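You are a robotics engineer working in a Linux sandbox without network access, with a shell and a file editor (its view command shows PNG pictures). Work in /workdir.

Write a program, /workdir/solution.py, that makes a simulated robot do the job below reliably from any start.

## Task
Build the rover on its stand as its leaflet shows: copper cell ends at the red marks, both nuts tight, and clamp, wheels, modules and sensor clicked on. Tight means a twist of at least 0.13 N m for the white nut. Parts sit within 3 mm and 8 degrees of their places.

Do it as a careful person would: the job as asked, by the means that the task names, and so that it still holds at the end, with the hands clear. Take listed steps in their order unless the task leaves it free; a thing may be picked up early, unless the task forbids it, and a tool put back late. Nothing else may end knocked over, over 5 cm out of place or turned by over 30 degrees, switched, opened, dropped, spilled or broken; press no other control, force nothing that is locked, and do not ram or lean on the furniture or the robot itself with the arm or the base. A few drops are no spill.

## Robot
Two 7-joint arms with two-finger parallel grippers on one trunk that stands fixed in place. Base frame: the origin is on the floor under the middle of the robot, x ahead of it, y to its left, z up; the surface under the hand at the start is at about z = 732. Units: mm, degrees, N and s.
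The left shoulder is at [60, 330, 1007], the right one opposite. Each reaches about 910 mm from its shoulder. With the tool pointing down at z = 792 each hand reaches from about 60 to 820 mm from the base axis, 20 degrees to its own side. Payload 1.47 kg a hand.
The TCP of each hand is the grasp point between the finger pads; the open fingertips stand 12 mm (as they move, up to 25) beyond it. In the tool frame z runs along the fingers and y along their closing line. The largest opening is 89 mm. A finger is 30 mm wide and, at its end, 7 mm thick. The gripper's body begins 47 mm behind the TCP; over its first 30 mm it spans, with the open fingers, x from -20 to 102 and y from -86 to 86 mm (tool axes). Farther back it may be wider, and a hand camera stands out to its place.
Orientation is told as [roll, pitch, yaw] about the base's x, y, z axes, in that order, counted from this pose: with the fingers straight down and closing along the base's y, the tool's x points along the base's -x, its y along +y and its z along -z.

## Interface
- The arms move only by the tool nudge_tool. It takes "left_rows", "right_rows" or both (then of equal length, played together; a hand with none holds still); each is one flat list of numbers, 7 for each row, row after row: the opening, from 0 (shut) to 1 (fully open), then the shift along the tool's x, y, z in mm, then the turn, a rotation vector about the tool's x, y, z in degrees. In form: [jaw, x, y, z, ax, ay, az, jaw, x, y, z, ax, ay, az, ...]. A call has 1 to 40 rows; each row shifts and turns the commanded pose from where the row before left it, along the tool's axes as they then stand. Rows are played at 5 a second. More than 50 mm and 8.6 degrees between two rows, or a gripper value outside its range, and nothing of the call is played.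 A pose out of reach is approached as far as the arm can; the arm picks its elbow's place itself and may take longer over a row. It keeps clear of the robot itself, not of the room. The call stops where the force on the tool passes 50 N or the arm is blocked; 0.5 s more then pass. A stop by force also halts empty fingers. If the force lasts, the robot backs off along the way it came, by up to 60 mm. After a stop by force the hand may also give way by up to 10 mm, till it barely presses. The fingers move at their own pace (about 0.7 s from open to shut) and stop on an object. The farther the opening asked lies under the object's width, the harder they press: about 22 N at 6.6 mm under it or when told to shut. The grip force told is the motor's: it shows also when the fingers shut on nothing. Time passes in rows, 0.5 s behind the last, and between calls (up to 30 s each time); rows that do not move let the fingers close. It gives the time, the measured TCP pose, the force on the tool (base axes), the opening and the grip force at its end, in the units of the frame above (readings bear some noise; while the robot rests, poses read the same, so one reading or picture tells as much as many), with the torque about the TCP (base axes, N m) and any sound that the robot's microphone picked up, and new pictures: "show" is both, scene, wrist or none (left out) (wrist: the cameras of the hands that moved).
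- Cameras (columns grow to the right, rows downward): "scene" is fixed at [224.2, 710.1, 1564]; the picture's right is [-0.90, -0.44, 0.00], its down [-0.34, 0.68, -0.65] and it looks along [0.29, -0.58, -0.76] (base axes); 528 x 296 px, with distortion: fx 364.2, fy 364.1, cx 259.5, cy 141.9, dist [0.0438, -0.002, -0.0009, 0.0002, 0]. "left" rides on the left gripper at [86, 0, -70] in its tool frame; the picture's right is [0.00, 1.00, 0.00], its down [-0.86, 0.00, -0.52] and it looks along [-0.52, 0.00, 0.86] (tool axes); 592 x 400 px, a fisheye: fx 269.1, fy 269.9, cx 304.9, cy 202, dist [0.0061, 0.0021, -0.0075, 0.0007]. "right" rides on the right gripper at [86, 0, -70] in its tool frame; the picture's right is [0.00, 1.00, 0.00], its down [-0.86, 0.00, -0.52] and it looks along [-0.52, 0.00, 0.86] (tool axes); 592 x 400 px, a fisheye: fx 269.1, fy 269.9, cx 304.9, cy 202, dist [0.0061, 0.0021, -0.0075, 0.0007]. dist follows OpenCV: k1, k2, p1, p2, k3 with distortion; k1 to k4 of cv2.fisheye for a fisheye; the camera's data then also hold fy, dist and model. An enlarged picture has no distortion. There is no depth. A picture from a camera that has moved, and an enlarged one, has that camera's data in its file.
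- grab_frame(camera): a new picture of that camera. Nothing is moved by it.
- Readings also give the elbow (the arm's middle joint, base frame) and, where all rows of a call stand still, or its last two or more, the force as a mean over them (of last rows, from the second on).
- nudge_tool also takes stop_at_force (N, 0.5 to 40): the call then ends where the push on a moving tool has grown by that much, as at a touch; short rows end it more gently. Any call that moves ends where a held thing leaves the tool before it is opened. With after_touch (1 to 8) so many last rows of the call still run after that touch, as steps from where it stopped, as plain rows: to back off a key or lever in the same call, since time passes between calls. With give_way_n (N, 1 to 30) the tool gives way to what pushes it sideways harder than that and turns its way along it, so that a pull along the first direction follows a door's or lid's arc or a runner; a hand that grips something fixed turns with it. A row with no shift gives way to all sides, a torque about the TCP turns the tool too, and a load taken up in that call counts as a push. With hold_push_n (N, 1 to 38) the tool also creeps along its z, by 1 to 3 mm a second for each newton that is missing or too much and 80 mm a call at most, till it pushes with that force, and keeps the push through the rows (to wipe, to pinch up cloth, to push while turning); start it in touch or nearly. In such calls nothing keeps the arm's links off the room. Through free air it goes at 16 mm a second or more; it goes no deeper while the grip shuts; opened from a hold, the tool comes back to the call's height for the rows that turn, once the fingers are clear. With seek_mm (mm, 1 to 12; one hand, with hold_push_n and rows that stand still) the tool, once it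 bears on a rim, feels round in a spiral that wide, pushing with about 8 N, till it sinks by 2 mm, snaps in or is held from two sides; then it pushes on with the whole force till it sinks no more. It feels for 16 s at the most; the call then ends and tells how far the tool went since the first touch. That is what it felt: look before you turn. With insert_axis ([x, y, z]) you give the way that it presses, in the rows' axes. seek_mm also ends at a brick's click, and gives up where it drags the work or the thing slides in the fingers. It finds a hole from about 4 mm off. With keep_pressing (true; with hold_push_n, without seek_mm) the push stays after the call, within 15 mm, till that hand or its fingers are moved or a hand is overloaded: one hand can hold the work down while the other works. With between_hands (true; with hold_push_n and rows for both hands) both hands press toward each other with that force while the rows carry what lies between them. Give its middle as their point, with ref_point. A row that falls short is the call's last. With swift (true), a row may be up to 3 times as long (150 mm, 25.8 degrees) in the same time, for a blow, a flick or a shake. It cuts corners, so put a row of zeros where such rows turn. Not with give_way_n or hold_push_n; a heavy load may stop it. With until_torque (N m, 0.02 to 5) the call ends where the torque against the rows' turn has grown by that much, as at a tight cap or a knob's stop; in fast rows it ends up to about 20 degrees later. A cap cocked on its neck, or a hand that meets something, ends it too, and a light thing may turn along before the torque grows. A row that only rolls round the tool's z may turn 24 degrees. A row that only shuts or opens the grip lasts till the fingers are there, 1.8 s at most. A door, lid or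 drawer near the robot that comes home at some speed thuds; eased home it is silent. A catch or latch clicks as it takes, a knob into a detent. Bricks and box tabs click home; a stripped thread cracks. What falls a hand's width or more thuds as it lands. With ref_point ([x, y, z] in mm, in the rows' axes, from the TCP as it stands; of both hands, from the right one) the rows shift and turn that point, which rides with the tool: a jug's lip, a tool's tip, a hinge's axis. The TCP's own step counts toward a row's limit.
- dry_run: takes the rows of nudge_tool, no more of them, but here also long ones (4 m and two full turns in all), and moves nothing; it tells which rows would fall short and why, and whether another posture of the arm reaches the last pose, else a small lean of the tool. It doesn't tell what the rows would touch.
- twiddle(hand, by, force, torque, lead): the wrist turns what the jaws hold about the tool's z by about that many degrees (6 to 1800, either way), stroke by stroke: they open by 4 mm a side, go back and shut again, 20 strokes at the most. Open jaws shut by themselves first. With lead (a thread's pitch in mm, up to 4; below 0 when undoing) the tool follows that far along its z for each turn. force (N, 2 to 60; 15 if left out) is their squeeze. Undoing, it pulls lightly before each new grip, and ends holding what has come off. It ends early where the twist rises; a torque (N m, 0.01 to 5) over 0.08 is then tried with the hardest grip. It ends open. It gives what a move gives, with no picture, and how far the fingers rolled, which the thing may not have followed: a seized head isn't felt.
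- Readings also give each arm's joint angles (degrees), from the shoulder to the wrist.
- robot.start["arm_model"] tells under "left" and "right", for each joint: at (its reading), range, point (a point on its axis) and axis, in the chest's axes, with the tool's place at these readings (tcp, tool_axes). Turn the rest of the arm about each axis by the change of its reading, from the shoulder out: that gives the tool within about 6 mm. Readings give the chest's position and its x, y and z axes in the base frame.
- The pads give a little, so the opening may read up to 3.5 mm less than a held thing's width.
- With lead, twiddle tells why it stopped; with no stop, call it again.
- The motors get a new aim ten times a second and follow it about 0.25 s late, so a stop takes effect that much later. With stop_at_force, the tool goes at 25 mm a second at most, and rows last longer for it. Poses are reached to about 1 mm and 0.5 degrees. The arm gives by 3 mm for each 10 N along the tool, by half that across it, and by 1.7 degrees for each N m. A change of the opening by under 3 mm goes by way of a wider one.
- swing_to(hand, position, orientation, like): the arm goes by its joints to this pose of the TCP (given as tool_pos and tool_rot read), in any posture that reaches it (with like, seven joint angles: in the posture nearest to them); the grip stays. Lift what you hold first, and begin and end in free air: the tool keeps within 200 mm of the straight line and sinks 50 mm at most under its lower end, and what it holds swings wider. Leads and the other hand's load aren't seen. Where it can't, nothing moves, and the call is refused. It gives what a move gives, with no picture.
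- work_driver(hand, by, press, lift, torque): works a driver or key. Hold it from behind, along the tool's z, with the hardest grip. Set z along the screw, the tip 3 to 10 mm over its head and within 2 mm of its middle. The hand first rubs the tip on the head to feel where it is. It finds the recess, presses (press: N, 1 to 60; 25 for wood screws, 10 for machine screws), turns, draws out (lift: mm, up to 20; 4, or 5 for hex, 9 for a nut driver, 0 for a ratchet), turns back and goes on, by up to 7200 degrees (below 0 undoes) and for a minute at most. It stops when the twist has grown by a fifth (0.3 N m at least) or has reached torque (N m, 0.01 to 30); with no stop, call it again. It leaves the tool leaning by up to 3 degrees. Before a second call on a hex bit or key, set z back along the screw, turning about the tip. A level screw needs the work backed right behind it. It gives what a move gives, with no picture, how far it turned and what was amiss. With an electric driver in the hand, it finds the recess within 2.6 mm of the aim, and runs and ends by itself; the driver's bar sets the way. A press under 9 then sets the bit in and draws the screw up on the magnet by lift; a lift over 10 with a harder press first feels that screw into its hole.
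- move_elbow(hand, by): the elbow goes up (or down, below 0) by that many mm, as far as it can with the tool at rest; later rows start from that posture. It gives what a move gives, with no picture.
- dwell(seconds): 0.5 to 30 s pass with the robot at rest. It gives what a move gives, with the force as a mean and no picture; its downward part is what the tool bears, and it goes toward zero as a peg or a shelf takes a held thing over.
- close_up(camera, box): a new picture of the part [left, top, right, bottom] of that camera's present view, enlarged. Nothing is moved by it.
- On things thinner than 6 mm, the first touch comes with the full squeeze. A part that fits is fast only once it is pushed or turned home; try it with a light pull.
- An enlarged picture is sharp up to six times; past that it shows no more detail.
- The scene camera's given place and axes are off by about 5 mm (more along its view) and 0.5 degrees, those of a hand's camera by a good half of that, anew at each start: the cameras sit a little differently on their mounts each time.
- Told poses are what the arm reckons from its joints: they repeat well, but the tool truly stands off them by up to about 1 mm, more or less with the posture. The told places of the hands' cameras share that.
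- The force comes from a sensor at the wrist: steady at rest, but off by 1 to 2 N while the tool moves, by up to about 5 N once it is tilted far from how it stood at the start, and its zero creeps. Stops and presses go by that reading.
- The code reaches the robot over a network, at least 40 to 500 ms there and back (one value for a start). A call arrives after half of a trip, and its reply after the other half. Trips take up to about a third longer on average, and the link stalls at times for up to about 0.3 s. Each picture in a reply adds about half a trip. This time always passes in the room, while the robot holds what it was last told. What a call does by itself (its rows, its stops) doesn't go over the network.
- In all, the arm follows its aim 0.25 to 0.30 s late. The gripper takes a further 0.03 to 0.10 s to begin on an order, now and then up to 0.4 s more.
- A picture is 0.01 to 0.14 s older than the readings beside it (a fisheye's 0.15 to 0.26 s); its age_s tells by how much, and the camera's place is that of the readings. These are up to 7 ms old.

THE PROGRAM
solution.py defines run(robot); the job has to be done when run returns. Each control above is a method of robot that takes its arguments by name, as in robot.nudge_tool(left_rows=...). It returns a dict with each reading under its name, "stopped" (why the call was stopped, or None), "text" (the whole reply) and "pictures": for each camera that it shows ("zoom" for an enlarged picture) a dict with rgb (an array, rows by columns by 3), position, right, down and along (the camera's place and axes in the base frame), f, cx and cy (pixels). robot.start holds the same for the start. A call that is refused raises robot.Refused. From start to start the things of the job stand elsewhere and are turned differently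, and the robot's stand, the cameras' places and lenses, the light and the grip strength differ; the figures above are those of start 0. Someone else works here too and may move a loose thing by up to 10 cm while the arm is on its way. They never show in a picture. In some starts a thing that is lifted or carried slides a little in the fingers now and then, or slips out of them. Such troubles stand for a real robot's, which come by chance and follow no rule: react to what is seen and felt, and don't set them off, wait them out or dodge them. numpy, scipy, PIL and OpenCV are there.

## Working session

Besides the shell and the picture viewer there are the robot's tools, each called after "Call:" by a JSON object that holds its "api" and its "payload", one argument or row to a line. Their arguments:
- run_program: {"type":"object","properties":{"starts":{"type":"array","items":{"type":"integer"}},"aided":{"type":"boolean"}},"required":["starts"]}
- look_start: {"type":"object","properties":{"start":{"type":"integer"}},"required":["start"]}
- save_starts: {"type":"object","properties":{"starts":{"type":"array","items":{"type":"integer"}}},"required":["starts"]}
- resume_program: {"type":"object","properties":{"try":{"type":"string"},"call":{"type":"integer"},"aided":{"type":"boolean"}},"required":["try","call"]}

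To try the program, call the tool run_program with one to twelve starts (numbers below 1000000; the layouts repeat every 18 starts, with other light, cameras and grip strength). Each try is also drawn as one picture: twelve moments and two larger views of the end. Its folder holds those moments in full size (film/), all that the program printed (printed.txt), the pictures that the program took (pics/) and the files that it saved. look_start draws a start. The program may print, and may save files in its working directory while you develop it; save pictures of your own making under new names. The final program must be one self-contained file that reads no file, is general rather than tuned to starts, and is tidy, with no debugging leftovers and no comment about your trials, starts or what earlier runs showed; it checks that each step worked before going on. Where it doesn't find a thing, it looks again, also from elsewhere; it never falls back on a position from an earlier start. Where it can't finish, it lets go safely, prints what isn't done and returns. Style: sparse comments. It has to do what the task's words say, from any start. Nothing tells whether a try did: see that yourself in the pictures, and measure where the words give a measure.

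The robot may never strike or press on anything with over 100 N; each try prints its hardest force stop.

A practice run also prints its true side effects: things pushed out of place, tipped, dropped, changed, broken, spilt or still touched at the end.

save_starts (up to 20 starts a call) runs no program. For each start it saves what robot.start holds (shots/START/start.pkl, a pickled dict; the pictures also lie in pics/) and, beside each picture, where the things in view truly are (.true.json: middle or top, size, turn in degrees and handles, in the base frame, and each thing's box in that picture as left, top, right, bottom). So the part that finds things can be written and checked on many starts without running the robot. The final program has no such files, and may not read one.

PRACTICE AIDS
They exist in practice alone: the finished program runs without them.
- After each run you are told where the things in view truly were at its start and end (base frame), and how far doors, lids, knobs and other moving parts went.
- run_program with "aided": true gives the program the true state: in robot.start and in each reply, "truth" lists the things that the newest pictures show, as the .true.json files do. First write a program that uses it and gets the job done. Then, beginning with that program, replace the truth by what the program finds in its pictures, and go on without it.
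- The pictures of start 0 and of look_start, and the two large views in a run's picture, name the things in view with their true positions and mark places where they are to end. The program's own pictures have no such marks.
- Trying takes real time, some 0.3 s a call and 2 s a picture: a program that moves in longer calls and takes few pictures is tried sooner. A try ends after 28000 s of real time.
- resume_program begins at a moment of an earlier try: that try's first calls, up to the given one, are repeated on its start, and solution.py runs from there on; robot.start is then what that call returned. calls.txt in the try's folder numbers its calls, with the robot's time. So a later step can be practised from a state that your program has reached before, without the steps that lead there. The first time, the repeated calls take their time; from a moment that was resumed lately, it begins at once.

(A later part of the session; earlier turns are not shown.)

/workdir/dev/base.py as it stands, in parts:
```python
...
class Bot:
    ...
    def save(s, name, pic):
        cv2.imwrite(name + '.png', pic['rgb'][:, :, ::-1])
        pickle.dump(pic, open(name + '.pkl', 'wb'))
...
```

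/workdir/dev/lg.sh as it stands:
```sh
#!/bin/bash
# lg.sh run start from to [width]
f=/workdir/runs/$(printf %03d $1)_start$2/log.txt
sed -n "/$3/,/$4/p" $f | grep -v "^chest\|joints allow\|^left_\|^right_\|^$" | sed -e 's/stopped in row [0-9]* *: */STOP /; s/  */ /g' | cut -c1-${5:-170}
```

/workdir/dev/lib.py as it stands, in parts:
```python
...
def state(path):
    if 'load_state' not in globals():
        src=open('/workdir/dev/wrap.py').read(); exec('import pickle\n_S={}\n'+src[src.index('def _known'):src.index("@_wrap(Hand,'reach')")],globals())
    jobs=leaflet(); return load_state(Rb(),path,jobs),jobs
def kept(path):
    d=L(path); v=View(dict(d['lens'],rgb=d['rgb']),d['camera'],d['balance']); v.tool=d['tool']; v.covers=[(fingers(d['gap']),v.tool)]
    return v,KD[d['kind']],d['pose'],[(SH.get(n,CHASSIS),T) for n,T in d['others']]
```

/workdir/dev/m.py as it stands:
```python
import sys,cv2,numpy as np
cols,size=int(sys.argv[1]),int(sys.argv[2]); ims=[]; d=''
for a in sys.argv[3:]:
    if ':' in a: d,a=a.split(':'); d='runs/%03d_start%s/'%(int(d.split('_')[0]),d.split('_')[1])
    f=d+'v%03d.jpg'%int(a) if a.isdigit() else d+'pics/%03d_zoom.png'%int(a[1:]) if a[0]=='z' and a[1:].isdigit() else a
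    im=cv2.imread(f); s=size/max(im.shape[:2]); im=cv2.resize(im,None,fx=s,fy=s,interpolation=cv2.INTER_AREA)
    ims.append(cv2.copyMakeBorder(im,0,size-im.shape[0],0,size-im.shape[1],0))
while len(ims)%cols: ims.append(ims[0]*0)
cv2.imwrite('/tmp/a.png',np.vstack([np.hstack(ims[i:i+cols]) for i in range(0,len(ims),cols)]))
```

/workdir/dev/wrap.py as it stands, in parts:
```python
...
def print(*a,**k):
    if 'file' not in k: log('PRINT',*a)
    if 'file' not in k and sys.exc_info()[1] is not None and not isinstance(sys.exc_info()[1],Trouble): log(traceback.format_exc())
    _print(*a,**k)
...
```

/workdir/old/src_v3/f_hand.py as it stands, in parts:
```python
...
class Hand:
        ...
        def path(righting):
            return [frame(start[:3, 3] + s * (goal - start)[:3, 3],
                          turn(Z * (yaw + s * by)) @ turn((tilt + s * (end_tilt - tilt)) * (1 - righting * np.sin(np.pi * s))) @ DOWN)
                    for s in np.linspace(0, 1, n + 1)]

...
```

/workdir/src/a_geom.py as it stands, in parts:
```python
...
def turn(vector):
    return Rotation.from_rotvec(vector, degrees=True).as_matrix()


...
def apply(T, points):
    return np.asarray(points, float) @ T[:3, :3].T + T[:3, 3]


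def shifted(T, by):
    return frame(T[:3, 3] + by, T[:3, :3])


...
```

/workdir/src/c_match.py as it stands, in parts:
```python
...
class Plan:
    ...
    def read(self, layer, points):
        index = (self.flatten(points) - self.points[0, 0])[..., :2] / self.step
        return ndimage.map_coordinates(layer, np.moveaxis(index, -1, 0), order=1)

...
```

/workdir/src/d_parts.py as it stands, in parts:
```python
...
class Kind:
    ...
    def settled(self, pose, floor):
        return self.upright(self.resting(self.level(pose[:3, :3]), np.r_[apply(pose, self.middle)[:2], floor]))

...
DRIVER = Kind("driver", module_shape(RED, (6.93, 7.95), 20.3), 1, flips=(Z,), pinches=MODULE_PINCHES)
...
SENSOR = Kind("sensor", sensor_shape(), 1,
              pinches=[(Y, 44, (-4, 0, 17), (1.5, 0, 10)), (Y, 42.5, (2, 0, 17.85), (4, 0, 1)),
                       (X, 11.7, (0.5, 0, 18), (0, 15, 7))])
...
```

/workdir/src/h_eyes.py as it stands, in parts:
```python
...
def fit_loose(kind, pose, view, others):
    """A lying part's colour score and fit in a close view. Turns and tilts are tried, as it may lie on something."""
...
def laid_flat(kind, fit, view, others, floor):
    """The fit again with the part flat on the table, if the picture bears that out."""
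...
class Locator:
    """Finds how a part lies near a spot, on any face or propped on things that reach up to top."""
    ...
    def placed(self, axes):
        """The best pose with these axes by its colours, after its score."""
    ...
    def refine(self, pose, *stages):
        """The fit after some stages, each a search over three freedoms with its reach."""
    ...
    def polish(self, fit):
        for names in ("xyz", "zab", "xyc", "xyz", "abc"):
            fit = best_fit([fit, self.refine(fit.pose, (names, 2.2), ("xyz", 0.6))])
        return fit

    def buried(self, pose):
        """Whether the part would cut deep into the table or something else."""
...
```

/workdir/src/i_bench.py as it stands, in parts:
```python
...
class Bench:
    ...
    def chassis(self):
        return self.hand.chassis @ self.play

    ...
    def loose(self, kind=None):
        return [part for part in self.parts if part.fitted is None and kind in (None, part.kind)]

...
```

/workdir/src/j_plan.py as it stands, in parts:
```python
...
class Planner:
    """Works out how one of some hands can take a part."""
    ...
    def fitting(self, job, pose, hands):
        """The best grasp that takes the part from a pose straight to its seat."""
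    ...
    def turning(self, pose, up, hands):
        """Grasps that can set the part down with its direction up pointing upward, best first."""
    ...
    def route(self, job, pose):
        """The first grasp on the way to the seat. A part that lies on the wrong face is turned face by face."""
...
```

```bash
cd /workdir; grep -m1 "search" runs/022_start83/log.txt; python3 dev/m.py 4 400 22_83:100 101 102 runs/022_start83/film/$(ls runs/022_start83/film | tail -1) 22_86:122 123 125 128; ls runs/022_start83/film runs/022_start86/film
```

```text
 114.1 search [('deck', 730, 91, 747), ('wheel', 554, 337, 742), ('wheel', 444, 319, 742), ('motor', 668, 369, 750), ('motor', 742, 247, 750), ('holder', 474, 155, 741), ('cell', 466, -43, 744), ('cell', 466, 33, 744), ('cell', 468, 73, 744), ('cell', 466, -3, 744), ('driver', 618, -113, 744), ('controller', 540, -51, 741), ('nut', 446, -141, 741), ('nut', 624, -35, 741), ('sensor', 730, -131, 748), ('clamp', 574, 241, 738)]
runs/022_start83/film:
00_0s.png
01_90s.png
02_267s.png
03_522s.png
04_1062s.png
05_1474s.png
06_2268s.png
07_3112s.png
08_3880s.png
09_4549s.png
10_5594s.png
11_6531s.png

runs/022_start86/film:
00_0s.png
01_56s.png
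02_101s.png
03_175s.png
04_275s.png
05_442s.png
06_614s.png
07_880s.png
08_1101s.png
09_1386s.png
10_1632s.png
11_2002s.png
```

View /tmp/a.png

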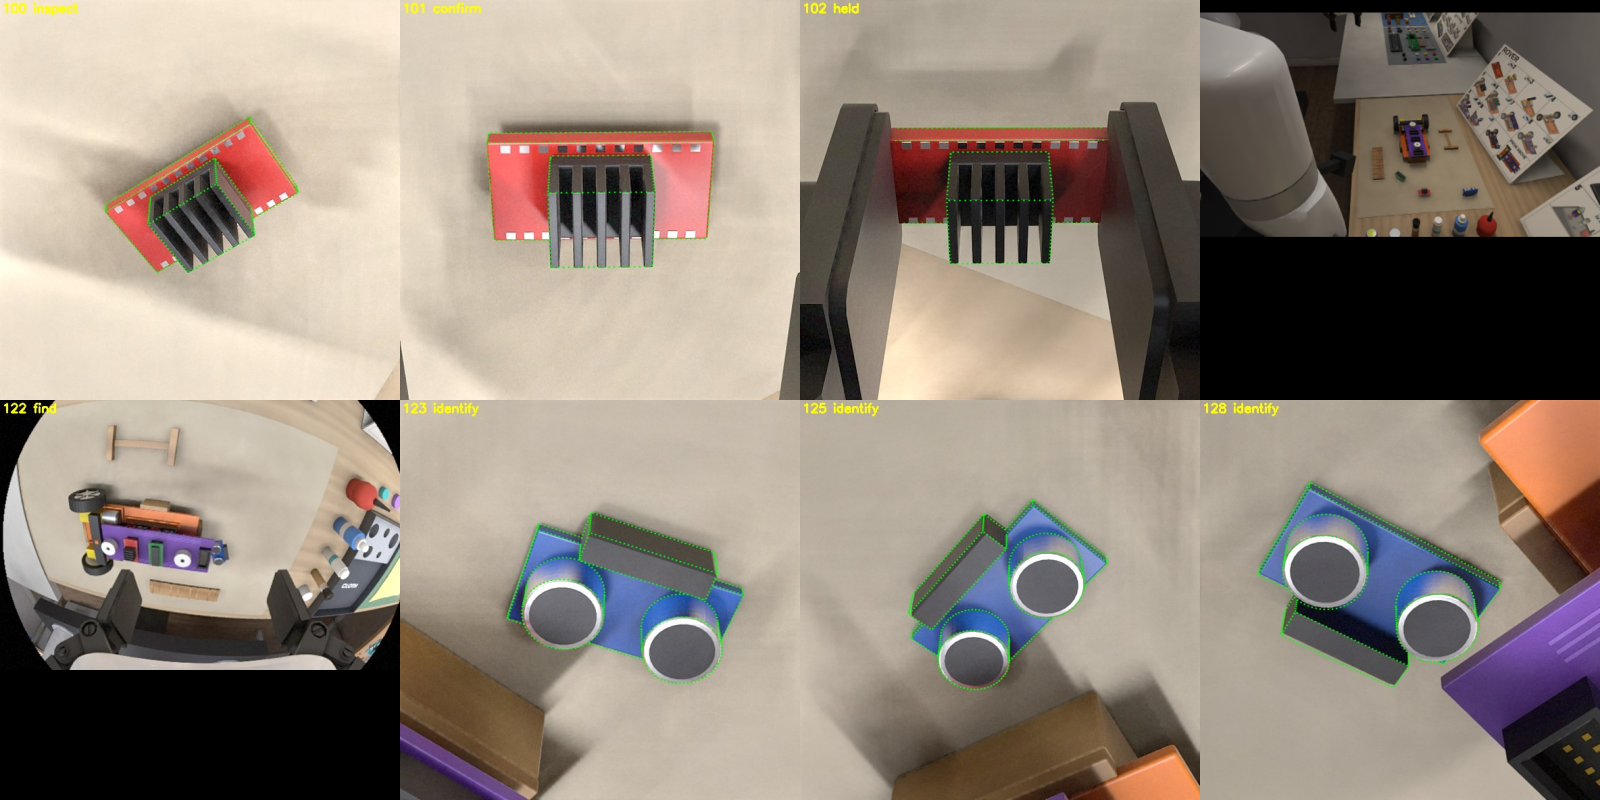

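```bash
cd /workdir; grep bearings runs/022_start83/log.txt; cat > dev/t33.py <<'E'
exec(open('/workdir/dev/lib.py').read())
b,jobs=state('runs/022_start83/state_408.gz'); job=[j for j in jobs if j.name=='driver'][0]
print([h.chassis[:3,3] for h in b.hands], b.room.floor, b.floor, b.hand.name)
part=b.loose(DRIVER)[0]
v,k,pose,others=kept('runs/022_start83/v106.pkl'); 
b.hand=b.hands[1]
fit=fit_loose(k,pose,v,others)[1]; part.pose=laid_flat(k,fit,v,others,b.floor).pose; print(part.pose[:3,3],b.floor)
for hands in ([b.hands[0]],[b.hands[1]],b.hands):
    p=Planner(b,part,hands); g=p.fitting(job,part.pose,hands); print([h.name for h in hands],g and (g.cost,g.hand.name))
    g=p.fitting(job,k.settled(part.pose,b.room.floor),hands); print('  settled',g and (g.cost,g.hand.name))
    g=p.route(job,part.pose); print('  route',g and (g.cost,g.hand.name,g.goal))
E
python3 dev/t33.py
```

```text
  45.2 bearings right mount [-0.17  3.54  6.65 -0.19  0.17  0.11] chassis [599.01 100.26 756.62] [ -0.12   0.01 -89.58] [0.97 1.   0.97]
  98.3 bearings left mount [ 0.47  1.78 -5.04  0.22 -0.27 -0.17] chassis [602.49 101.33 759.88] [  0.07  -0.03 -89.87] [1.05 1.   0.92]
[array([602.49, 101.33, 759.88]), array([599.01, 100.26, 756.62])] 733.8840465616661 733.8840465616661 left
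[ 602.01 -119.56  730.61] 730.6203783727749
['left'] None
  settled (np.float64(2.3681133507579206), 'left')
  route (np.float64(5.504992831886927), 'left', array([[  -0.  ,    1.  ,    0.  ,  602.49],
       [  -1.  ,   -0.  ,    0.  , -118.67],
       [   0.  ,    0.  ,    1.  ,  733.88],
       [   0.  ,    0.  ,    0.  ,    1.  ]]))
['right'] None
  settled (np.float64(0.809020618133205), 'right')
  route (np.float64(2.4091886001098186), 'right', array([[  -0.  ,    1.  ,    0.  ,  602.49],
       [  -1.  ,   -0.  ,    0.  , -118.67],
       [   0.  ,    0.  ,    1.  ,  733.88],
       [   0.  ,    0.  ,    0.  ,    1.  ]]))
['left', 'right'] None
  settled (np.float64(0.809020618133205), 'right')
  route (np.float64(2.4091886001098186), 'right', array([[  -0.  ,    1.  ,    0.  ,  602.49],
       [  -1.  ,   -0.  ,    0.  , -118.67],
       [   0.  ,    0.  ,    1.  ,  733.88],
       [   0.  ,    0.  ,    0.  ,    1.  ]]))
```

```bash
cd /workdir; for d in runs/02[012]_*; do echo -n "$d "; grep bearings $d/log.txt | sed 's/.*mount \[/[/; s/\] chassis \[/ | /; s/\] \[.*//; s/  */ /g' | tr '\n' ' '; echo; done | cut -c6-
```

```text
020_start54 [-2.59 0.51 0.5 0.02 0.13 0.17 | 501.65 101.2 758.79 [ 1.66 -1.21 -1.47 -0.09 -0.13 -0.15 | 501.2 100.5 759.22 
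020_start55 [ 1.17 -1.9 3.2 -0.2 -0.07 -0.08 | 601.85 -50.39 758.4  [ 0.21 0.07 -0.1 -0.13 0.03 0.08 | 600.92 -49.56 758.85 
020_start56 [ 1.56 -1.94 -0.09 -0.06 0.15 0.04 | 550.18 -48.69 756.17 [ 2.33 0. -1.63 -0.25 -0.24 -0.22 | 551.63 -50.12 758.3  
020_start57 [-1.82 1.54 2.69 -0.06 0.08 0.11 | 501.64 -0.42 758.1  [-0.66 2.11 -1.1 -0.11 0.09 0.07 | 500.31 0.58 758.31 
020_start58 [ 2.38 3.14 -5.81 -0.07 0.11 -0.01 | 500.48 50.21 758.56 [-0.33 0.9 -0.29 -0.03 0.07 0.05 | 500.66 50.91 758.37 
020_start59 [-3.43 0.51 0.03 0.08 0.15 0.19 | 600.85 -50.14 758.58 [ 0.84 2.22 -4.46 0.17 -0.08 -0.07 | 600.37 -49.91 758.23 
020_start60 [ 2.57 -0.24 2.08 -0.25 -0.02 -0.09 | 501.75 0.79 758.14 [ 0.87 -0.33 3.91 -0.21 0.35 0.13 | 500.71 -0.01 758.62 
020_start62 [ 0.51 -0.17 -0.21 -0.58 -0.11 -0.06 | 599.8 -48.31 757.83 [ 0.22 -0.87 -0.39 0.16 -0.11 -0.07 | 601.72 -49.8 758.77 
020_start63 [-2.02 -0.48 0.46 -0.07 -0.11 0. | 501.62 49.79 758.31 [ 0.12 -0.61 -6.37 0.2 0.26 0.14 | 500.89 50.41 758.46 
020_start64 [-1.22 1.61 1.45 0.19 0.2 0.16 | 551.04 1.35 758.49 [ 1.55 -0.38 -1.81 -0.16 -0.12 -0.13 | 552.24 -0.03 757.92 
020_start67 [-1.7 0.8 2.09 0.03 0.08 0.11 | 500.85 -51.32 757.72 [ 0.83 1.34 0.77 -0.1 0.22 0.08 | 501.69 -49.17 758.47 
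020_start69 [-0.18 2.01 1.38 -0.32 0.07 -0.12 | 650.77 50.92 757.36 [ 1.47 1.78 1.02 -0.4 0.23 0.07 | 652.09 49.36 760.48 
021_start70 [-0.91 1.88 0.72 -0.06 0.01 0.03 | 501.03 101.04 758.08 [-0.57 1.35 2.05 -0.17 -0.06 -0.01 | 501.78 99.18 759.55 
021_start71 [ 0.66 -1.18 3.94 0.37 0.13 0.04 | 501.74 -49.97 758.35 [-3.6 1.65 -0.93 -0.01 0.15 0.2 | 500.67 -50.05 758.18 
021_start72 [-1.05 1.95 0.9 -0.29 -0.06 -0. | 499.58 100.45 757.59 [ 1.1 0.21 -1.44 0.4 -0.28 -0.19 | 502.21 102.01 759.16 
021_start73 [ 1.55 -0.13 3.9 0.21 0.12 0.02 | 602.44 -50.73 758.03 [ 1.52 -0.84 -4.72 0.18 -0.05 -0.05 | 601.1 -49.56 758.6  
021_start74 [ 1.22 -3.22 -4.54 -0.06 -0.23 -0.18 | 550.74 -48.77 758.05 [ 1.42 -0.04 -3.35 -0.16 0.1 0.01 | 552.42 -48.81 759.  
021_start75 [-1.58 2.03 -5.47 -0.22 0.38 0.27 | 500.42 0.75 758.78 [ 0.16 -1.02 -0.73 0.1 0.18 0.09 | 501.12 1.34 758.5  
021_start76 [-1.14 2.87 1.74 -0.02 0.05 0.07 | 501.86 50.54 758.1  [ 2.8 1.27 2.85 -0.07 -0.09 -0.13 | 500.52 49.71 758.5  
021_start77 [ 1.14 0.48 -2.96 -0.21 0.01 -0.03 | 600.78 -49.99 758.34 [ 0.93 3.99 2.53 -0.09 -0.05 -0.08 | 601.52 -48.98 758.5  
022_start78 [-1.67 0.36 -0.67 -0.29 -0.02 0.05 | 500.64 0.99 757.9  [-3.15 3.15 0.91 -0.33 0.03 0.11 | 501.76 0.82 758.41 
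022_start79 [-0.08 -1.49 3.89 0.24 0.05 0.04 | 550.8 -0.1 757.55 [ 4.87 0.57 1. -0.08 0.11 -0.04 | 551.54 1.27 759.28 
022_start80 [-0.84 2.14 1.85 -0.32 0.06 0.07 | 601.33 -48.59 758.14 [-1.75 -1.26 0.64 0.05 0.16 0.15 | 601.22 -50.26 758.89 
022_start81 [ 1.13 0.5 1.55 -0.27 0.1 0.01 | 500.22 49.38 758.11 [ 0.21 -0.82 0.28 -0.13 0.13 0.06 | 500.67 51.25 758.74 
022_start82 [-0.72 -1.76 -4.96 -0.12 0.24 0.16 | 551.36 0.1 758.33 [-1.89 3.41 1.63 0.23 -0.04 0.04 | 551.15 -0.26 759.02 
022_start83 [-0.17 3.54 6.65 -0.19 0.17 0.11 | 599.01 100.26 756.62 [ 0.47 1.78 -5.04 0.22 -0.27 -0.17 | 602.49 101.33 759.88 
022_start84 [-0.29 -1.24 5. 0.09 0.06 0.05 | 501.18 49.27 757.25 [ 0.21 0.01 1.47 -0.05 0.06 0.04 | 500.7 50.13 758.87 
022_start85 [ 1.03 0.71 -1.29 -0.08 0.3 0.11 | 501.27 -50.01 758.28 [-1.01 1.39 -0.57 -0.02 0.2 0.15 | 502.1 -49.42 759.02 
022_start86 [ 1.33 -0.79 0.71 0.08 0.03 -0.03 | 601.46 -51.26 757.57 [-2.07 -1.5 -7.85 -0.05 0.04 0.27 | 600.92 -49.58 759.7  
022_start87 [-3.2 1.21 3.91 -0.38 0.09 -0.08 | 652.46 50.55 758.21 [-2.49 2.14 -1.87 -0.07 -0.04 0.06 | 651.12 50.68 759.2  
022_start88 [ 0.26 -0.83 -1.43 0.15 0.11 0.05 | 501.68 100.16 757.41 [-3.19 0.14 -4.16 0.14 -0.03 0.07 | 501.91 99.84 759.01 
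022_start89 [-0.85 2.44 2.29 -0.23 0.34 0.2 | 500. -49.6 757.8 [-1.3 1.8 -0.09 -0.25 0.12 0.13 | 501.36 -49.45 758.63 
```

```bash
cd /workdir; cat > dev/t34.py <<'E'
exec(open('/workdir/dev/lib.py').read())
b,jobs=state('runs/022_start86/state_457.gz'); job=jobs[-1]
print([h.chassis[:3,3] for h in b.hands], b.room.floor, b.floor, b.hand.name)
part=b.loose(SENSOR)[0]; b.hand=b.hands[1]
for ns in ((123,124,125),(127,128,129)):
  ks=[kept('runs/022_start86/v%d.pkl'%n) for n in ns]; vs=[k[0] for k in ks]; _,k,pose,others=ks[0]
  fit=Locator(k,apply(pose,k.middle),vs,others,b.floor,761.6).fit(); part.pose=fit.pose; print(part.middle,part.bottom,b.floor,fit.quality)
  for dz in (0,1,2.1):
    part.pose=shifted(fit.pose,Z*dz)
    g=Planner(b,part,b.hands).route(job,part.pose); print('  route',dz,g and (g.cost,g.hand.name,g.width,g.goal[:3,2:].T))
E
python3 dev/t34.py; dev/lg.sh 22 85 "===== deck" "===== rear" 150 | grep -v "confirm\|picked\|nudge stop_=5 .* | $" | head -90
```

```text
[array([600.92, -49.58, 759.7 ]), array([601.46, -51.26, 757.57])] 733.702614892944 731.5694228750684 right
[ 578.4  -184.4   738.09] 732.0544234170661 731.5694228750684 0.6935260798965995
  route 0 None
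  route 1 None
  route 2.1 None
[ 577.67 -181.32  738.07] 731.9580176606767 731.5694228750684 0.6279740147098406
  route 0 None
  route 1 None
  route 2.1 None
 629.7 ===== deck #332 cpu 64 rss 338
 635.9 #335 swing hand=right [ 380.7 -420.4 1050.3] F [ 0.2 -0.2 0.2] gap 88.8 | 
 642.7 inspect deck [602.22 150.23 738.25] up [0. 0. 1.] moved [0.4 0.1] [0.75, 0.75] v082
 642.7 PICK #338 deck left cost 0.2 w 14 open 27 lean 0 
 657.4 #345 nudge [558.7 49.8 847.8] F [-0.7 -0.6 0.2] gap 3.6 | STOP the held thing left the tool
 657.4 REACH [ -57.6 -139.82 -17.61 0.16 -0.25 -175.22] [501.43 -90.09 830.72] [-14.9 40.3 54.6 99.5 -37.3 60.1 47. ] (array([[ 43.56, 34.97, 0.01, 91
stopped in row 22 (left hand): the held thing left the tool; the commanded pose is now the measured one
 657.4 PRINT deck: the deck slipped out of the fingers
 662.1 FIND deck v084 near [558.72 46.4 823.92]
 676.0 IDENTIFY False deck [562.1 52.58 741.02] up [0. 0. 1.] top 761.0 q 0.00 26s truth None v087
 714.7 IDENTIFY False deck [568.1 -9.42 741.02] up [0. 0. 1.] top 761.0 q 0.00 26s truth None v090
 742.8 FIND deck v092 near [558.72 46.4 823.92]
 759.6 IDENTIFY False deck [570.1 40.58 741.02] up [0. 0. 1.] top 761.0 q 0.00 20s truth None v095
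 791.6 IDENTIFY False deck [556.1 100.58 741.02] up [0. 0. 1.] top 761.0 q 0.00 28s truth None v098
 833.0 FIND deck v102 near [558.72 46.4 823.92]
 845.9 IDENTIFY False deck [570.1 22.58 741.02] up [0. 0. 1.] top 761.0 q 0.00 20s truth None v105
 877.7 IDENTIFY False deck [568.1 84.58 741.02] up [0. 0. 1.] top 761.0 q 0.00 20s truth None v108
 902.0 #397 swing hand=left [ 379.4 420. 1050.3] F [-0.1 -0.3 -0.5] gap 88.4 | 
 913.0 FIND deck v112 near [558.72 46.4 823.92]
 925.4 IDENTIFY True deck [575.74 41.34 758.21] up [-0. -0.95 -0.32] top 760.3 q 0.62 14s truth None v115
 925.4 SHOVE deck [575.74 41.34 758.21] up [-0. -0.95 -0.32]
 950.0 #413 nudge stop_=4 [552.1 129.5 784.7] F [ 0.3 -0.1 0.2] gap 0.0 | 
 952.6 PRINT deck: the deck had to be pushed clear
 959.1 FIND deck v116 near [581.58 17.75 758.21]
1006.9 IDENTIFY True deck [576.4 49.61 758.06] up [ 0. 0.95 -0.31] top 780.3 q 0.54 22s truth None v119
1006.9 IDENTIFY True deck [576.4 49.61 758.06] up [ 0. 0.95 -0.31] top 780.3 q 0.54 22s truth None v125
1006.9 SHOVE deck [576.4 49.61 758.06] up [ 0. 0.95 -0.31]
1035.8 #432 nudge stop_=4 [556.7 124. 784.2] F [ 0.4 -0.2 0.1] gap 0.0 | 
1038.5 PRINT deck: the deck had to be pushed clear
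1046.0 FIND deck v126 near [582.44 26.15 758.06]
1056.7 IDENTIFY False deck [568.1 48.58 741.02] up [0. 0. 1.] top 760.3 q 0.00 30s truth None v129
1102.0 IDENTIFY False deck [564.1 -13.42 741.02] up [0. 0. 1.] top 760.3 q 0.00 25s truth None v132
1129.7 FIND deck v134 near [582.44 26.15 758.06]
1141.6 IDENTIFY False deck [570.1 34.58 741.02] up [0. 0. 1.] top 760.3 q 0.00 28s truth None v137
1185.1 IDENTIFY False deck [572.1 96.58 741.02] up [0. 0. 1.] top 760.3 q 0.00 25s truth None v140
1222.2 FIND deck v144 near [582.44 26.15 758.06]
1233.8 IDENTIFY True deck [575.66 41.61 758.47] up [ 0. 0.95 -0.31] top 760.3 q 0.61 17s truth None v147
1233.8 SHOVE deck [575.66 41.61 758.47] up [ 0. 0.95 -0.31]
1257.9 #480 swing hand=right [ 380.1 -420.2 1050.3] F [ 0.1 -0.3 0.2] gap 88.4 | 
1264.4 #482 nudge stop_=4 [555.8 115.9 784.9] F [-0.1 -0.2 0.2] gap 0.0 | 
1267.1 PRINT deck: the deck had to be pushed clear
1273.8 FIND deck v148 near [582.39 17.48 758.47]
1287.8 IDENTIFY True deck [575.69 41.86 759.07] up [-0. -0.95 -0.31] top 761.0 q 0.52 29s truth None v151
1287.8 SHOVE deck [575.69 41.86 759.07] up [-0. -0.95 -0.31]
1325.2 #495 nudge stop_=4 [551.4 130. 784.4] F [-0.4 -0.6 0.3] gap 0.0 | 
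1328.3 PRINT deck: the deck had to be pushed clear
1334.0 FIND deck v152 near [583.07 13.36 759.07]
1347.1 IDENTIFY False deck [570.1 40.58 741.02] up [0. 0. 1.] top 761.0 q 0.00 22s truth None v155
1418.3 IDENTIFY False deck [583.05 41.41 761.72] up [-0. 0.95 0.31] top 781.0 q 0.00 27s truth None v158
1418.3 IDENTIFY False deck [583.05 41.41 761.72] up [-0. 0.95 0.31] top 781.0 q 0.00 27s truth None v164
1447.7 FIND deck v166 near [583.07 13.36 759.07]
1463.4 IDENTIFY False deck [570.1 24.58 741.02] up [0. 0. 1.] top 761.0 q 0.00 23s truth None v169
1547.0 IDENTIFY True deck [582.86 41.54 761.45] up [-0. 0.95 0.3 ] top 781.0 q 0.57 21s truth None v172
1547.0 IDENTIFY True deck [582.86 41.54 761.45] up [-0. 0.95 0.3 ] top 781.0 q 0.57 21s truth None v178
1575.4 inspect deck [582.83 41.36 761.05] up [-0. 0.95 0.3 ] moved [0.4 0.1] [0.32, 0.61] v179
1575.4 PICK #540 deck left cost 7.6 w 14 open 27 lean -10 ('to', 62, array([582., 171., 733.]))
1585.1 WAY OUT [ 5.8 -1.55 0. ]
1592.9 held [-0.21 0.37 1.84 0.27 3.25 1.42] [0.44, 0.45] v181
1595.8 #550 nudge stop_=3 [584. 185.5 761.4] F [-0.7 -1.4 -0.6] gap 15.6 | STOP asked
1614.8 IDENTIFY True deck [581.11 169.17 738.55] up [-0. -0.01 1. ] top 741.0 q 0.58 22s truth None v184
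1645.5 inspect deck [580.96 169.16 738.22] up [-0. -0. 1.] moved [0.4 0.4] [0.75, 0.74] v185
1645.5 PICK #560 deck left cost 0.2 w 14 open 27 lean 0 
1659.3 held [ 0.03 0.34 0.19 -0.38 0.16 -0.22] [0.54, 0.49] v187
1659.3 base [-0.47 -0.83 -0.02 0. 0. 0.71] play [-0.03 -0.8 -0.09] [0.6] v188
1663.2 lined [ 0.31 0.37 -0.21 0.06 0.33 -0.29] 3 goal [500.63 -89.96 826.13]
1668.0 #573 nudge hold_=8 [500.4 -91.2 811.8] F [-2.4 0.7 8.4] gap 15.6 | 
1668.0 PUSHED [0.95 0.59 0.11 0.23 0.14 0.29]
1672.3 base [ 0.86 -0.04 -0.05 0. 0. 0.03] play [ 0.83 -0.84 -0.06] [0.61] v189
1672.3 SEATED deck [0.11 0.3 0.03 0.2 0.4 0.17] [0.58] v190
1672.3 ===== rear nut #577 cpu 610 rss 341
```

```bash
cd /workdir; python3 dev/m.py 4 400 22_85:84 85 86 87 113 114 115 172
```

```text
(no output)
```

View /tmp/a.png

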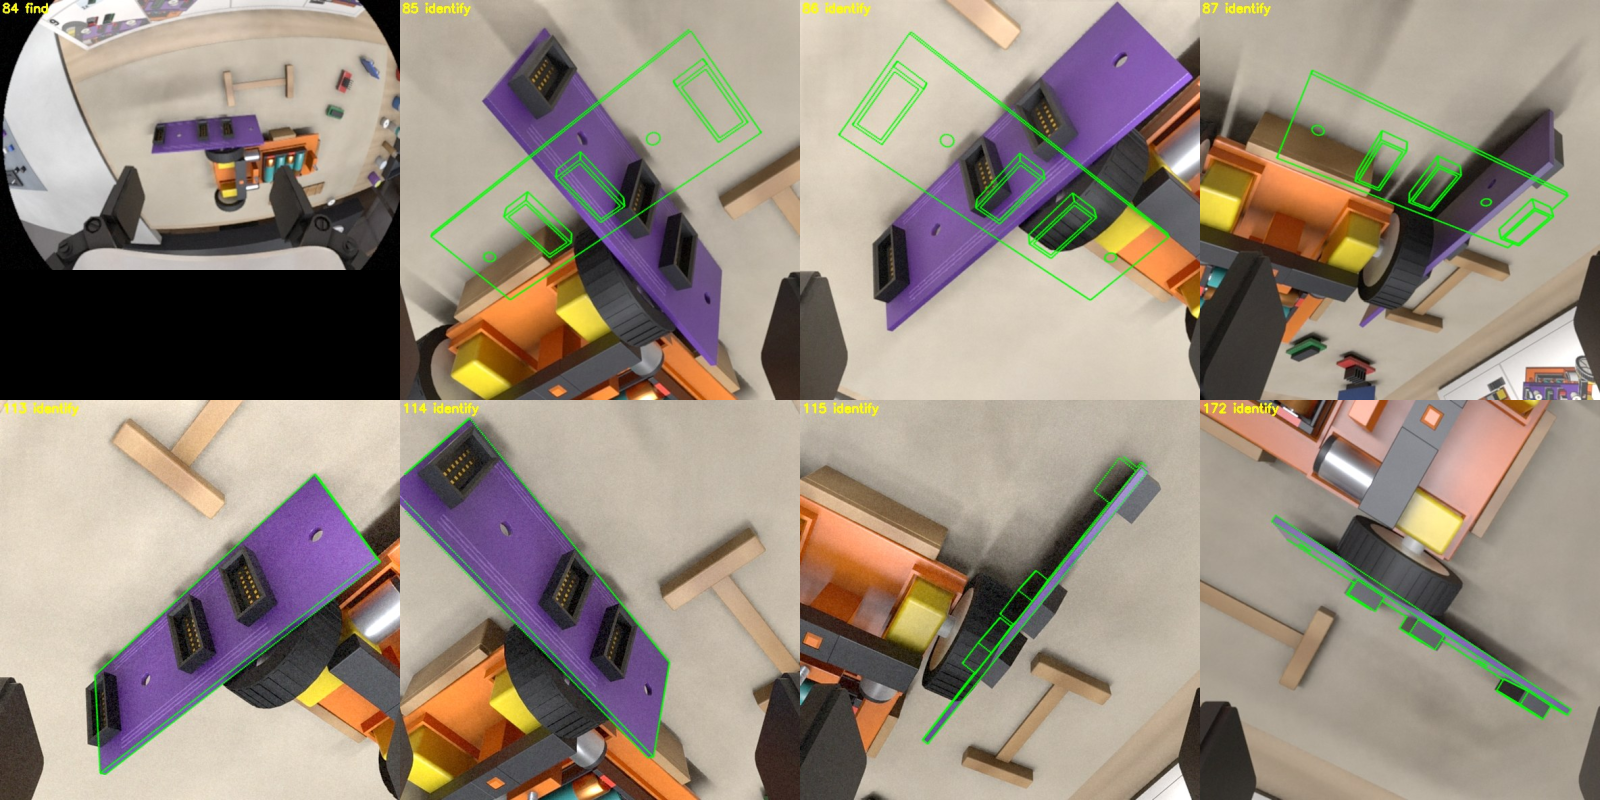

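```bash
cd /workdir; cat > dev/t34.py <<'E'
exec(open('/workdir/dev/lib.py').read())
b,jobs=state('runs/022_start86/state_457.gz'); job=jobs[-1]
part=b.loose(SENSOR)[0]; b.hand=b.hands[1]
ns=(123,124,125)
ks=[kept('runs/022_start86/v%d.pkl'%n) for n in ns]; vs=[k[0] for k in ks]; _,k,pose,others=ks[0]
if os.path.exists('/tmp/p86.npy'): P=np.load('/tmp/p86.npy')
else: P=Locator(k,apply(pose,k.middle),vs,others,b.floor,761.6).fit().pose; np.save('/tmp/p86.npy',P)
print(P)
for dz in (0,2.1):
  for dy in (0,-5,-10,-20,-40):
    part.pose=shifted(P,Z*dz+Y*dy); p=Planner(b,part,b.hands)
    print(dz,dy,[(up.round(1).tolist(),len(p.turning(part.pose,up,b.hands))) for up in k.ups], (lambda g:g and g.cost)(p.route(job,part.pose)))
print(k.ups)
E
python3 dev/t34.py
```

```text
[[   0.01    0.93   -0.36  583.38]
 [  -0.      0.36    0.93 -197.48]
 [   1.     -0.01    0.01  737.5 ]
 [   0.      0.      0.      1.  ]]
0 0 [([0.0, 0.0, 1.0], 0), ([1.0, 0.0, 0.0], 0), ([-1.0, -0.0, -0.0], 0), ([-0.2, 0.0, -1.0], 0)] None
0 -5 [([0.0, 0.0, 1.0], 0), ([1.0, 0.0, 0.0], 0), ([-1.0, -0.0, -0.0], 0), ([-0.2, 0.0, -1.0], 0)] None
0 -10 [([0.0, 0.0, 1.0], 0), ([1.0, 0.0, 0.0], 1), ([-1.0, -0.0, -0.0], 0), ([-0.2, 0.0, -1.0], 0)] 14.642680378036065
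0 -20 [([0.0, 0.0, 1.0], 0), ([1.0, 0.0, 0.0], 14), ([-1.0, -0.0, -0.0], 0), ([-0.2, 0.0, -1.0], 0)] 9.008809281151397
0 -40 [([0.0, 0.0, 1.0], 0), ([1.0, 0.0, 0.0], 16), ([-1.0, -0.0, -0.0], 0), ([-0.2, 0.0, -1.0], 0)] 10.070595184076591
2.1 0 [([0.0, 0.0, 1.0], 0), ([1.0, 0.0, 0.0], 0), ([-1.0, -0.0, -0.0], 0), ([-0.2, 0.0, -1.0], 0)] None
2.1 -5 [([0.0, 0.0, 1.0], 0), ([1.0, 0.0, 0.0], 0), ([-1.0, -0.0, -0.0], 0), ([-0.2, 0.0, -1.0], 0)] None
2.1 -10 [([0.0, 0.0, 1.0], 0), ([1.0, 0.0, 0.0], 1), ([-1.0, -0.0, -0.0], 0), ([-0.2, 0.0, -1.0], 0)] 14.642680378036065
2.1 -20 [([0.0, 0.0, 1.0], 0), ([1.0, 0.0, 0.0], 14), ([-1.0, -0.0, -0.0], 0), ([-0.2, 0.0, -1.0], 0)] 9.008809281151397
2.1 -40 [([0.0, 0.0, 1.0], 0), ([1.0, 0.0, 0.0], 16), ([-1.0, -0.0, -0.0], 0), ([-0.2, 0.0, -1.0], 0)] 10.070595184076591
[[ 0.    0.    1.  ]
 [ 1.    0.    0.  ]
 [-1.   -0.   -0.  ]
 [-0.23  0.   -0.97]]
```

```bash
cd /workdir; cat dev/t25.py; cat > dev/t35.py <<'E'
exec(open('/workdir/dev/lib.py').read())
ks=[kept('runs/022_start85/v%03d.pkl'%n) for n in (85,86,87)]; vs=[k[0] for k in ks]; _,k,pose,others=ks[0]
loc=Locator(k,apply(pose,k.middle),vs,others,733.0,761.0); print(loc.centre)
for starts,propped in loc.starts():
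    for s,p in starts[:8]: print('%.2f'%s,apply(p,k.middle),p[2,:3],p[:3,0],propped)
E
python3 dev/t35.py
```

```text
exec(open('/workdir/dev/lib.py').read())
import re
# offline: Locator on stored IDENTIFY views.  args: dir[:last view number] ... ; env TOP
ims=[]
for a in sys.argv[1:]:
    d='runs/'+a.split(':')[0]
    for l in open(d+'/log.txt'):
        if 'IDENTIFY' not in l: continue
        n=int(re.search(r'v(\d+)',l)[1])
        if ':' in a and str(n) not in a.split(':')[1].split(','): continue
        old=d<'runs/017'; got=[kept(d+'/v%03d.pkl'%k) for k in range(n-(1 if old else 2),n+1)]; views=[g[0] for g in got]; _,kind,pose,others=got[0]
        floor=others[0][1][2,3]-26; spot=apply(pose,kind.middle); m=re.search(r'top ([\d.]+)',l); top=float(m[1]) if m else floor+float(os.environ.get('TOP',0))
        t=time.time(); loc=Locator(kind,spot,views,others,floor,top); fit=loc.fit()
        print(a[:11],n,l.split()[2],kind.name,*((apply(fit.pose,kind.middle),fit.pose[2,:3],'q %.2f'%fit.quality) if fit else [None]),re.findall(r'q [\d.]+|truth.*\]',l),'%.1fs'%(time.time()-t))
        ims+=[label(draw(v,[(kind.shape,fit.pose)] if fit else [],size=260),n) for v in views]
montage(ims,6)
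[576.1   46.58 763.  ]
0.52 [571.54  42.03 762.25] [0. 0. 1.] [0.09 1.   0.  ] False
0.47 [571.54  19.25 754.25] [0. 0. 1.] [-0.17 -0.98  0.  ] False
0.43 [562.43  46.58 762.25] [0. 0. 1.] [0.5  0.87 0.  ] False
0.48 [571.54  42.03 756.25] [ 0.  0. -1.] [-0.17 -0.98  0.  ] False
0.48 [571.54  42.03 756.25] [ 0.  0. -1.] [0.17 0.98 0.  ] False
0.42 [566.98   5.58 762.25] [ 0.  0. -1.] [-0.57 -0.82  0.  ] False
0.52 [571.54  42.03 762.25] [0. 0. 1.] [0.09 1.   0.  ] True
0.49 [571.54  42.03 762.4 ] [ 0.05  0.29 -0.96] [-0.17 -0.98  0.05] True
0.50 [576.1   42.03 763.41] [-0.08 -0.48 -0.87] [ 0.15  0.98 -0.08] True
0.52 [571.54  42.03 755.44] [ 0.01 -0.39  0.92] [0.08 1.   0.01] True
0.53 [589.76  42.03 763.64] [0.04 0.71 0.7 ] [0.11 0.99 0.04] True
0.50 [580.65  42.03 763.09] [ 0.09  0.55 -0.83] [0.04 1.   0.09] True
0.49 [571.54  46.58 762.18] [ 0.05  0.27 -0.96] [-0.12 -0.99  0.05] True
0.56 [580.65  42.03 762.85] [ 0.1  -0.71 -0.69] [0.11 0.99 0.1 ] True
0.47 [566.98   5.58 754.29] [ 0.07 -0.56 -0.83] [0.43 0.9  0.07] True
0.46 [576.1   46.58 776.06] [ 0.33  0.68 -0.66] [-0.25 -0.91  0.33] True
0.46 [576.1   14.69 769.53] [-0.21 -0.59  0.78] [-0.03 -0.98 -0.21] True
0.45 [571.54  14.69 759.63] [-0.18  0.29  0.94] [ 0.04 -0.98 -0.18] True
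0.45 [585.21  46.58 770.76] [0.12 0.97 0.2 ] [-0.15  0.98  0.12] True
0.44 [576.1   19.25 762.96] [ 0.01 -0.06  1.  ] [-0.52 -0.85  0.01] True
0.44 [571.54  23.8  758.79] [0.21 0.16 0.96] [-0.08 -0.97  0.21] True
0.44 [580.65  28.36 769.47] [-0.22 -0.74 -0.63] [ 0.02 -0.97 -0.22] True
```

```bash
cd /workdir; cat > dev/t35.py <<'E'
exec(open('/workdir/dev/lib.py').read())
ims=[]
for ns in ((85,86,87),(93,94,95),(113,114,115),(149,150,151)):
  ks=[kept('runs/022_start85/v%03d.pkl'%n) for n in ns]; vs=[k[0] for k in ks]; _,k,pose,others=ks[0]
  t=time.time(); loc=Locator(k,apply(pose,k.middle),vs,others,733.0,761.0); print(loc.centre,time.time()-t)
  out=[]
  for yaw in (85,90,95):
    for roll in range(0,360,18):
      s,p=loc.placed(turn(Z*yaw)@turn(X*roll)); out.append((s,yaw,roll,p))
  print(time.time()-t)
  for s,yaw,roll,p in sorted(out,key=lambda o:-o[0])[:5]:
      f=loc.refine(p,("xyz", 1.5), ("abc", 0.8)); g=loc.polish(f)
      print('%.2f'%s,yaw,roll,apply(p,k.middle),'-> %.2f %.2f ev %.0f'%(f.quality,g.quality,g.evidence),apply(g.pose,k.middle),g.pose[2,:3],loc.buried(g.pose))
  print(time.time()-t)
E
python3 dev/t35.py
```

```text
[576.1   46.58 763.  ] 0.1252732276916504
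0.7392561435699463
0.65 85 72 [585.21  42.03 763.18] -> 0.58 0.58 ev 248 [583.13  41.4  761.47] [-0.    0.95  0.32] False
0.63 85 252 [576.1   42.03 762.86] -> 0.52 0.52 ev 105 [576.02  41.99 759.07] [-0.   -0.95 -0.31] False
0.61 85 234 [585.21  42.03 762.27] -> 0.40 0.40 ev 0 [585.27  41.81 762.88] [-0.   -0.78 -0.63] False
0.59 90 72 [585.21  42.03 763.18] -> 0.41 0.58 ev 248 [583.13  41.4  761.47] [-0.    0.95  0.32] False
0.58 90 252 [580.65  42.03 762.86] -> 0.20 0.52 ev 105 [576.02  41.99 759.07] [-0.   -0.95 -0.31] False
10.571781396865845
[574.1   42.58 761.  ] 0.12019538879394531
0.6814064979553223
0.64 85 72 [583.21  42.58 761.18] -> 0.59 0.59 ev 277 [583.08  41.33 761.1 ] [-0.    0.95  0.32] False
0.62 85 252 [578.65  42.58 760.86] -> 0.40 0.40 ev 3 [576.8   42.1  760.89] [ 0.02 -0.95 -0.3 ] False
0.59 90 252 [578.65  42.58 760.86] -> 0.22 0.56 ev 144 [575.95  41.84 758.69] [-0.   -0.95 -0.32] False
0.58 85 234 [583.21  42.58 764.27] -> 0.49 0.49 ev 72 [583.91  41.37 761.63] [-0.   -0.81 -0.59] False
0.57 90 72 [587.76  42.58 761.18] -> 0.25 0.59 ev 277 [583.08  41.33 761.1 ] [-0.    0.95  0.32] False
10.441139459609985
[574.1   44.58 759.  ] 0.12069177627563477
0.6566402912139893
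0.76 85 72 [583.21  40.03 761.18] -> 0.65 0.65 ev 363 [582.99  40.77 760.85] [-0.    0.95  0.31] False
0.62 85 252 [574.1   21.8  758.86] -> 0.53 0.53 ev 95 [574.46  22.14 758.65] [-0.01 -0.95 -0.31] False
0.60 90 72 [587.76  40.03 761.18] -> 0.28 0.65 ev 355 [582.97  40.76 760.83] [-0.    0.95  0.32] False
0.58 90 252 [578.65  40.03 758.86] -> 0.43 0.62 ev 174 [575.74  41.34 758.23] [-0.   -0.95 -0.32] False
0.58 85 54 [583.21  40.03 758.67] -> 0.27 0.65 ev 363 [582.99  40.77 760.85] [-0.    0.95  0.31] False
10.820775747299194
[576.1   48.58 767.  ] 0.176469087600708
0.77142333984375
0.61 85 252 [576.1   44.03 758.86] -> 0.52 0.52 ev 107 [575.69  41.86 759.07] [-0.   -0.95 -0.31] False
0.61 85 72 [585.21  39.47 761.18] -> 0.56 0.56 ev 217 [582.82  41.3  761.38] [-0.    0.95  0.31] False
0.60 85 234 [580.65  44.03 766.27] -> 0.30 0.44 ev 29 [583.92  41.71 762.2 ] [-0.   -0.81 -0.59] False
0.58 90 72 [585.21  44.03 767.18] -> 0.27 0.56 ev 217 [582.82  41.31 761.38] [-0.    0.95  0.31] False
0.57 90 252 [580.65  44.03 758.86] -> 0.20 0.52 ev 107 [575.69  41.86 759.07] [-0.   -0.95 -0.31] False
10.627374172210693
```

```bash
cd /workdir; cp -r src old/src_v5; cat dev/ed.py; cat dev/full.py dev/main4.py; cat runs/022_start86/calls.txt | sed -n '484,500p' | cut -c1-160
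```

```text
def sub(path, old, new, count=1):
    path='/workdir/'+path
    s=open(path).read()
    assert s.count(old)>=1, (path, old)
    assert count!=1 or s.count(old)==1, ('ambiguous', path, old)
    open(path,'w').write(s.replace(old,new))
def between(path, start, end, new):
    """replace from start marker up to (not including) end marker; end None = end of file"""
    path='/workdir/'+path
    s=open(path).read(); i=s.index(start); j=len(s) if end is None else s.index(end,i+len(start))
    open(path,'w').write(s[:i]+new+s[j:])
VERBOSE=False
def main(robot):
    _run(robot); print('t',_S['t'],'calls',_S['calls'],'cpu %.0f'%time.process_time())
VERBOSE=False
# practice only: breaks the tightening off, and has a part shoved
_T={'n':0}
@_wrap(Handler,'tighten')
def _(old,self,seat):
    _T['n']+=1
    if _T['n'] not in (1,3): return old(self,seat)
    call=self.link.call; c=[0]
    class Off(Exception): pass
    def counted(control,**k):
        if control=='twiddle':
            c[0]+=1
            if c[0]>(2 if _T['n']==1 else 6): raise Off
        return call(control,**k)
    self.link.call=counted
    try: return old(self,seat)
    except Off: return False
    finally: del self.link.call
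def main(robot):
    b,jobs=Builder(robot),leaflet()
    b.persist('survey',b.survey,4)
    for job in jobs:
        if job.name not in ('left motor','right motor','deck','rear nut','front nut','driver','sensor'): continue
        once=[job.name in ('driver','sensor')]
        def step():
            if once[0]:
                once[0]=False; p=b.loose(job.kind)[0]; b.use_nearer_hand(p.middle); b.inspect(p,b.hand.side*150); b.shove(p)
            b.fit_part(job)
        try: b.persist(job.name,step,4)
        except (Trouble,ValueError) as t:
            print('GAVE UP',job.name,t)
            with suppress(Trouble): b.stand_clear()
            b.lost=[]
    b.retire(); print('t',_S['t'],'calls',_S['calls'],'cpu %.0f'%time.process_time())
484 1381.3 s nudge_tool
485 1383.5 s nudge_tool
486 1386.3 s nudge_tool
487 1387.7 s nudge_tool
488 1389.0 s nudge_tool
489 1393.5 s nudge_tool
490 1393.9 s grab_frame
491 1397.5 s nudge_tool
492 1397.9 s close_up
493 1404.9 s nudge_tool
494 1405.3 s close_up
495 1414.1 s nudge_tool
496 1414.4 s close_up
497 1452.5 s nudge_tool
498 1455.2 s nudge_tool
499 1457.4 s nudge_tool
500 1458.7 s nudge_tool
```

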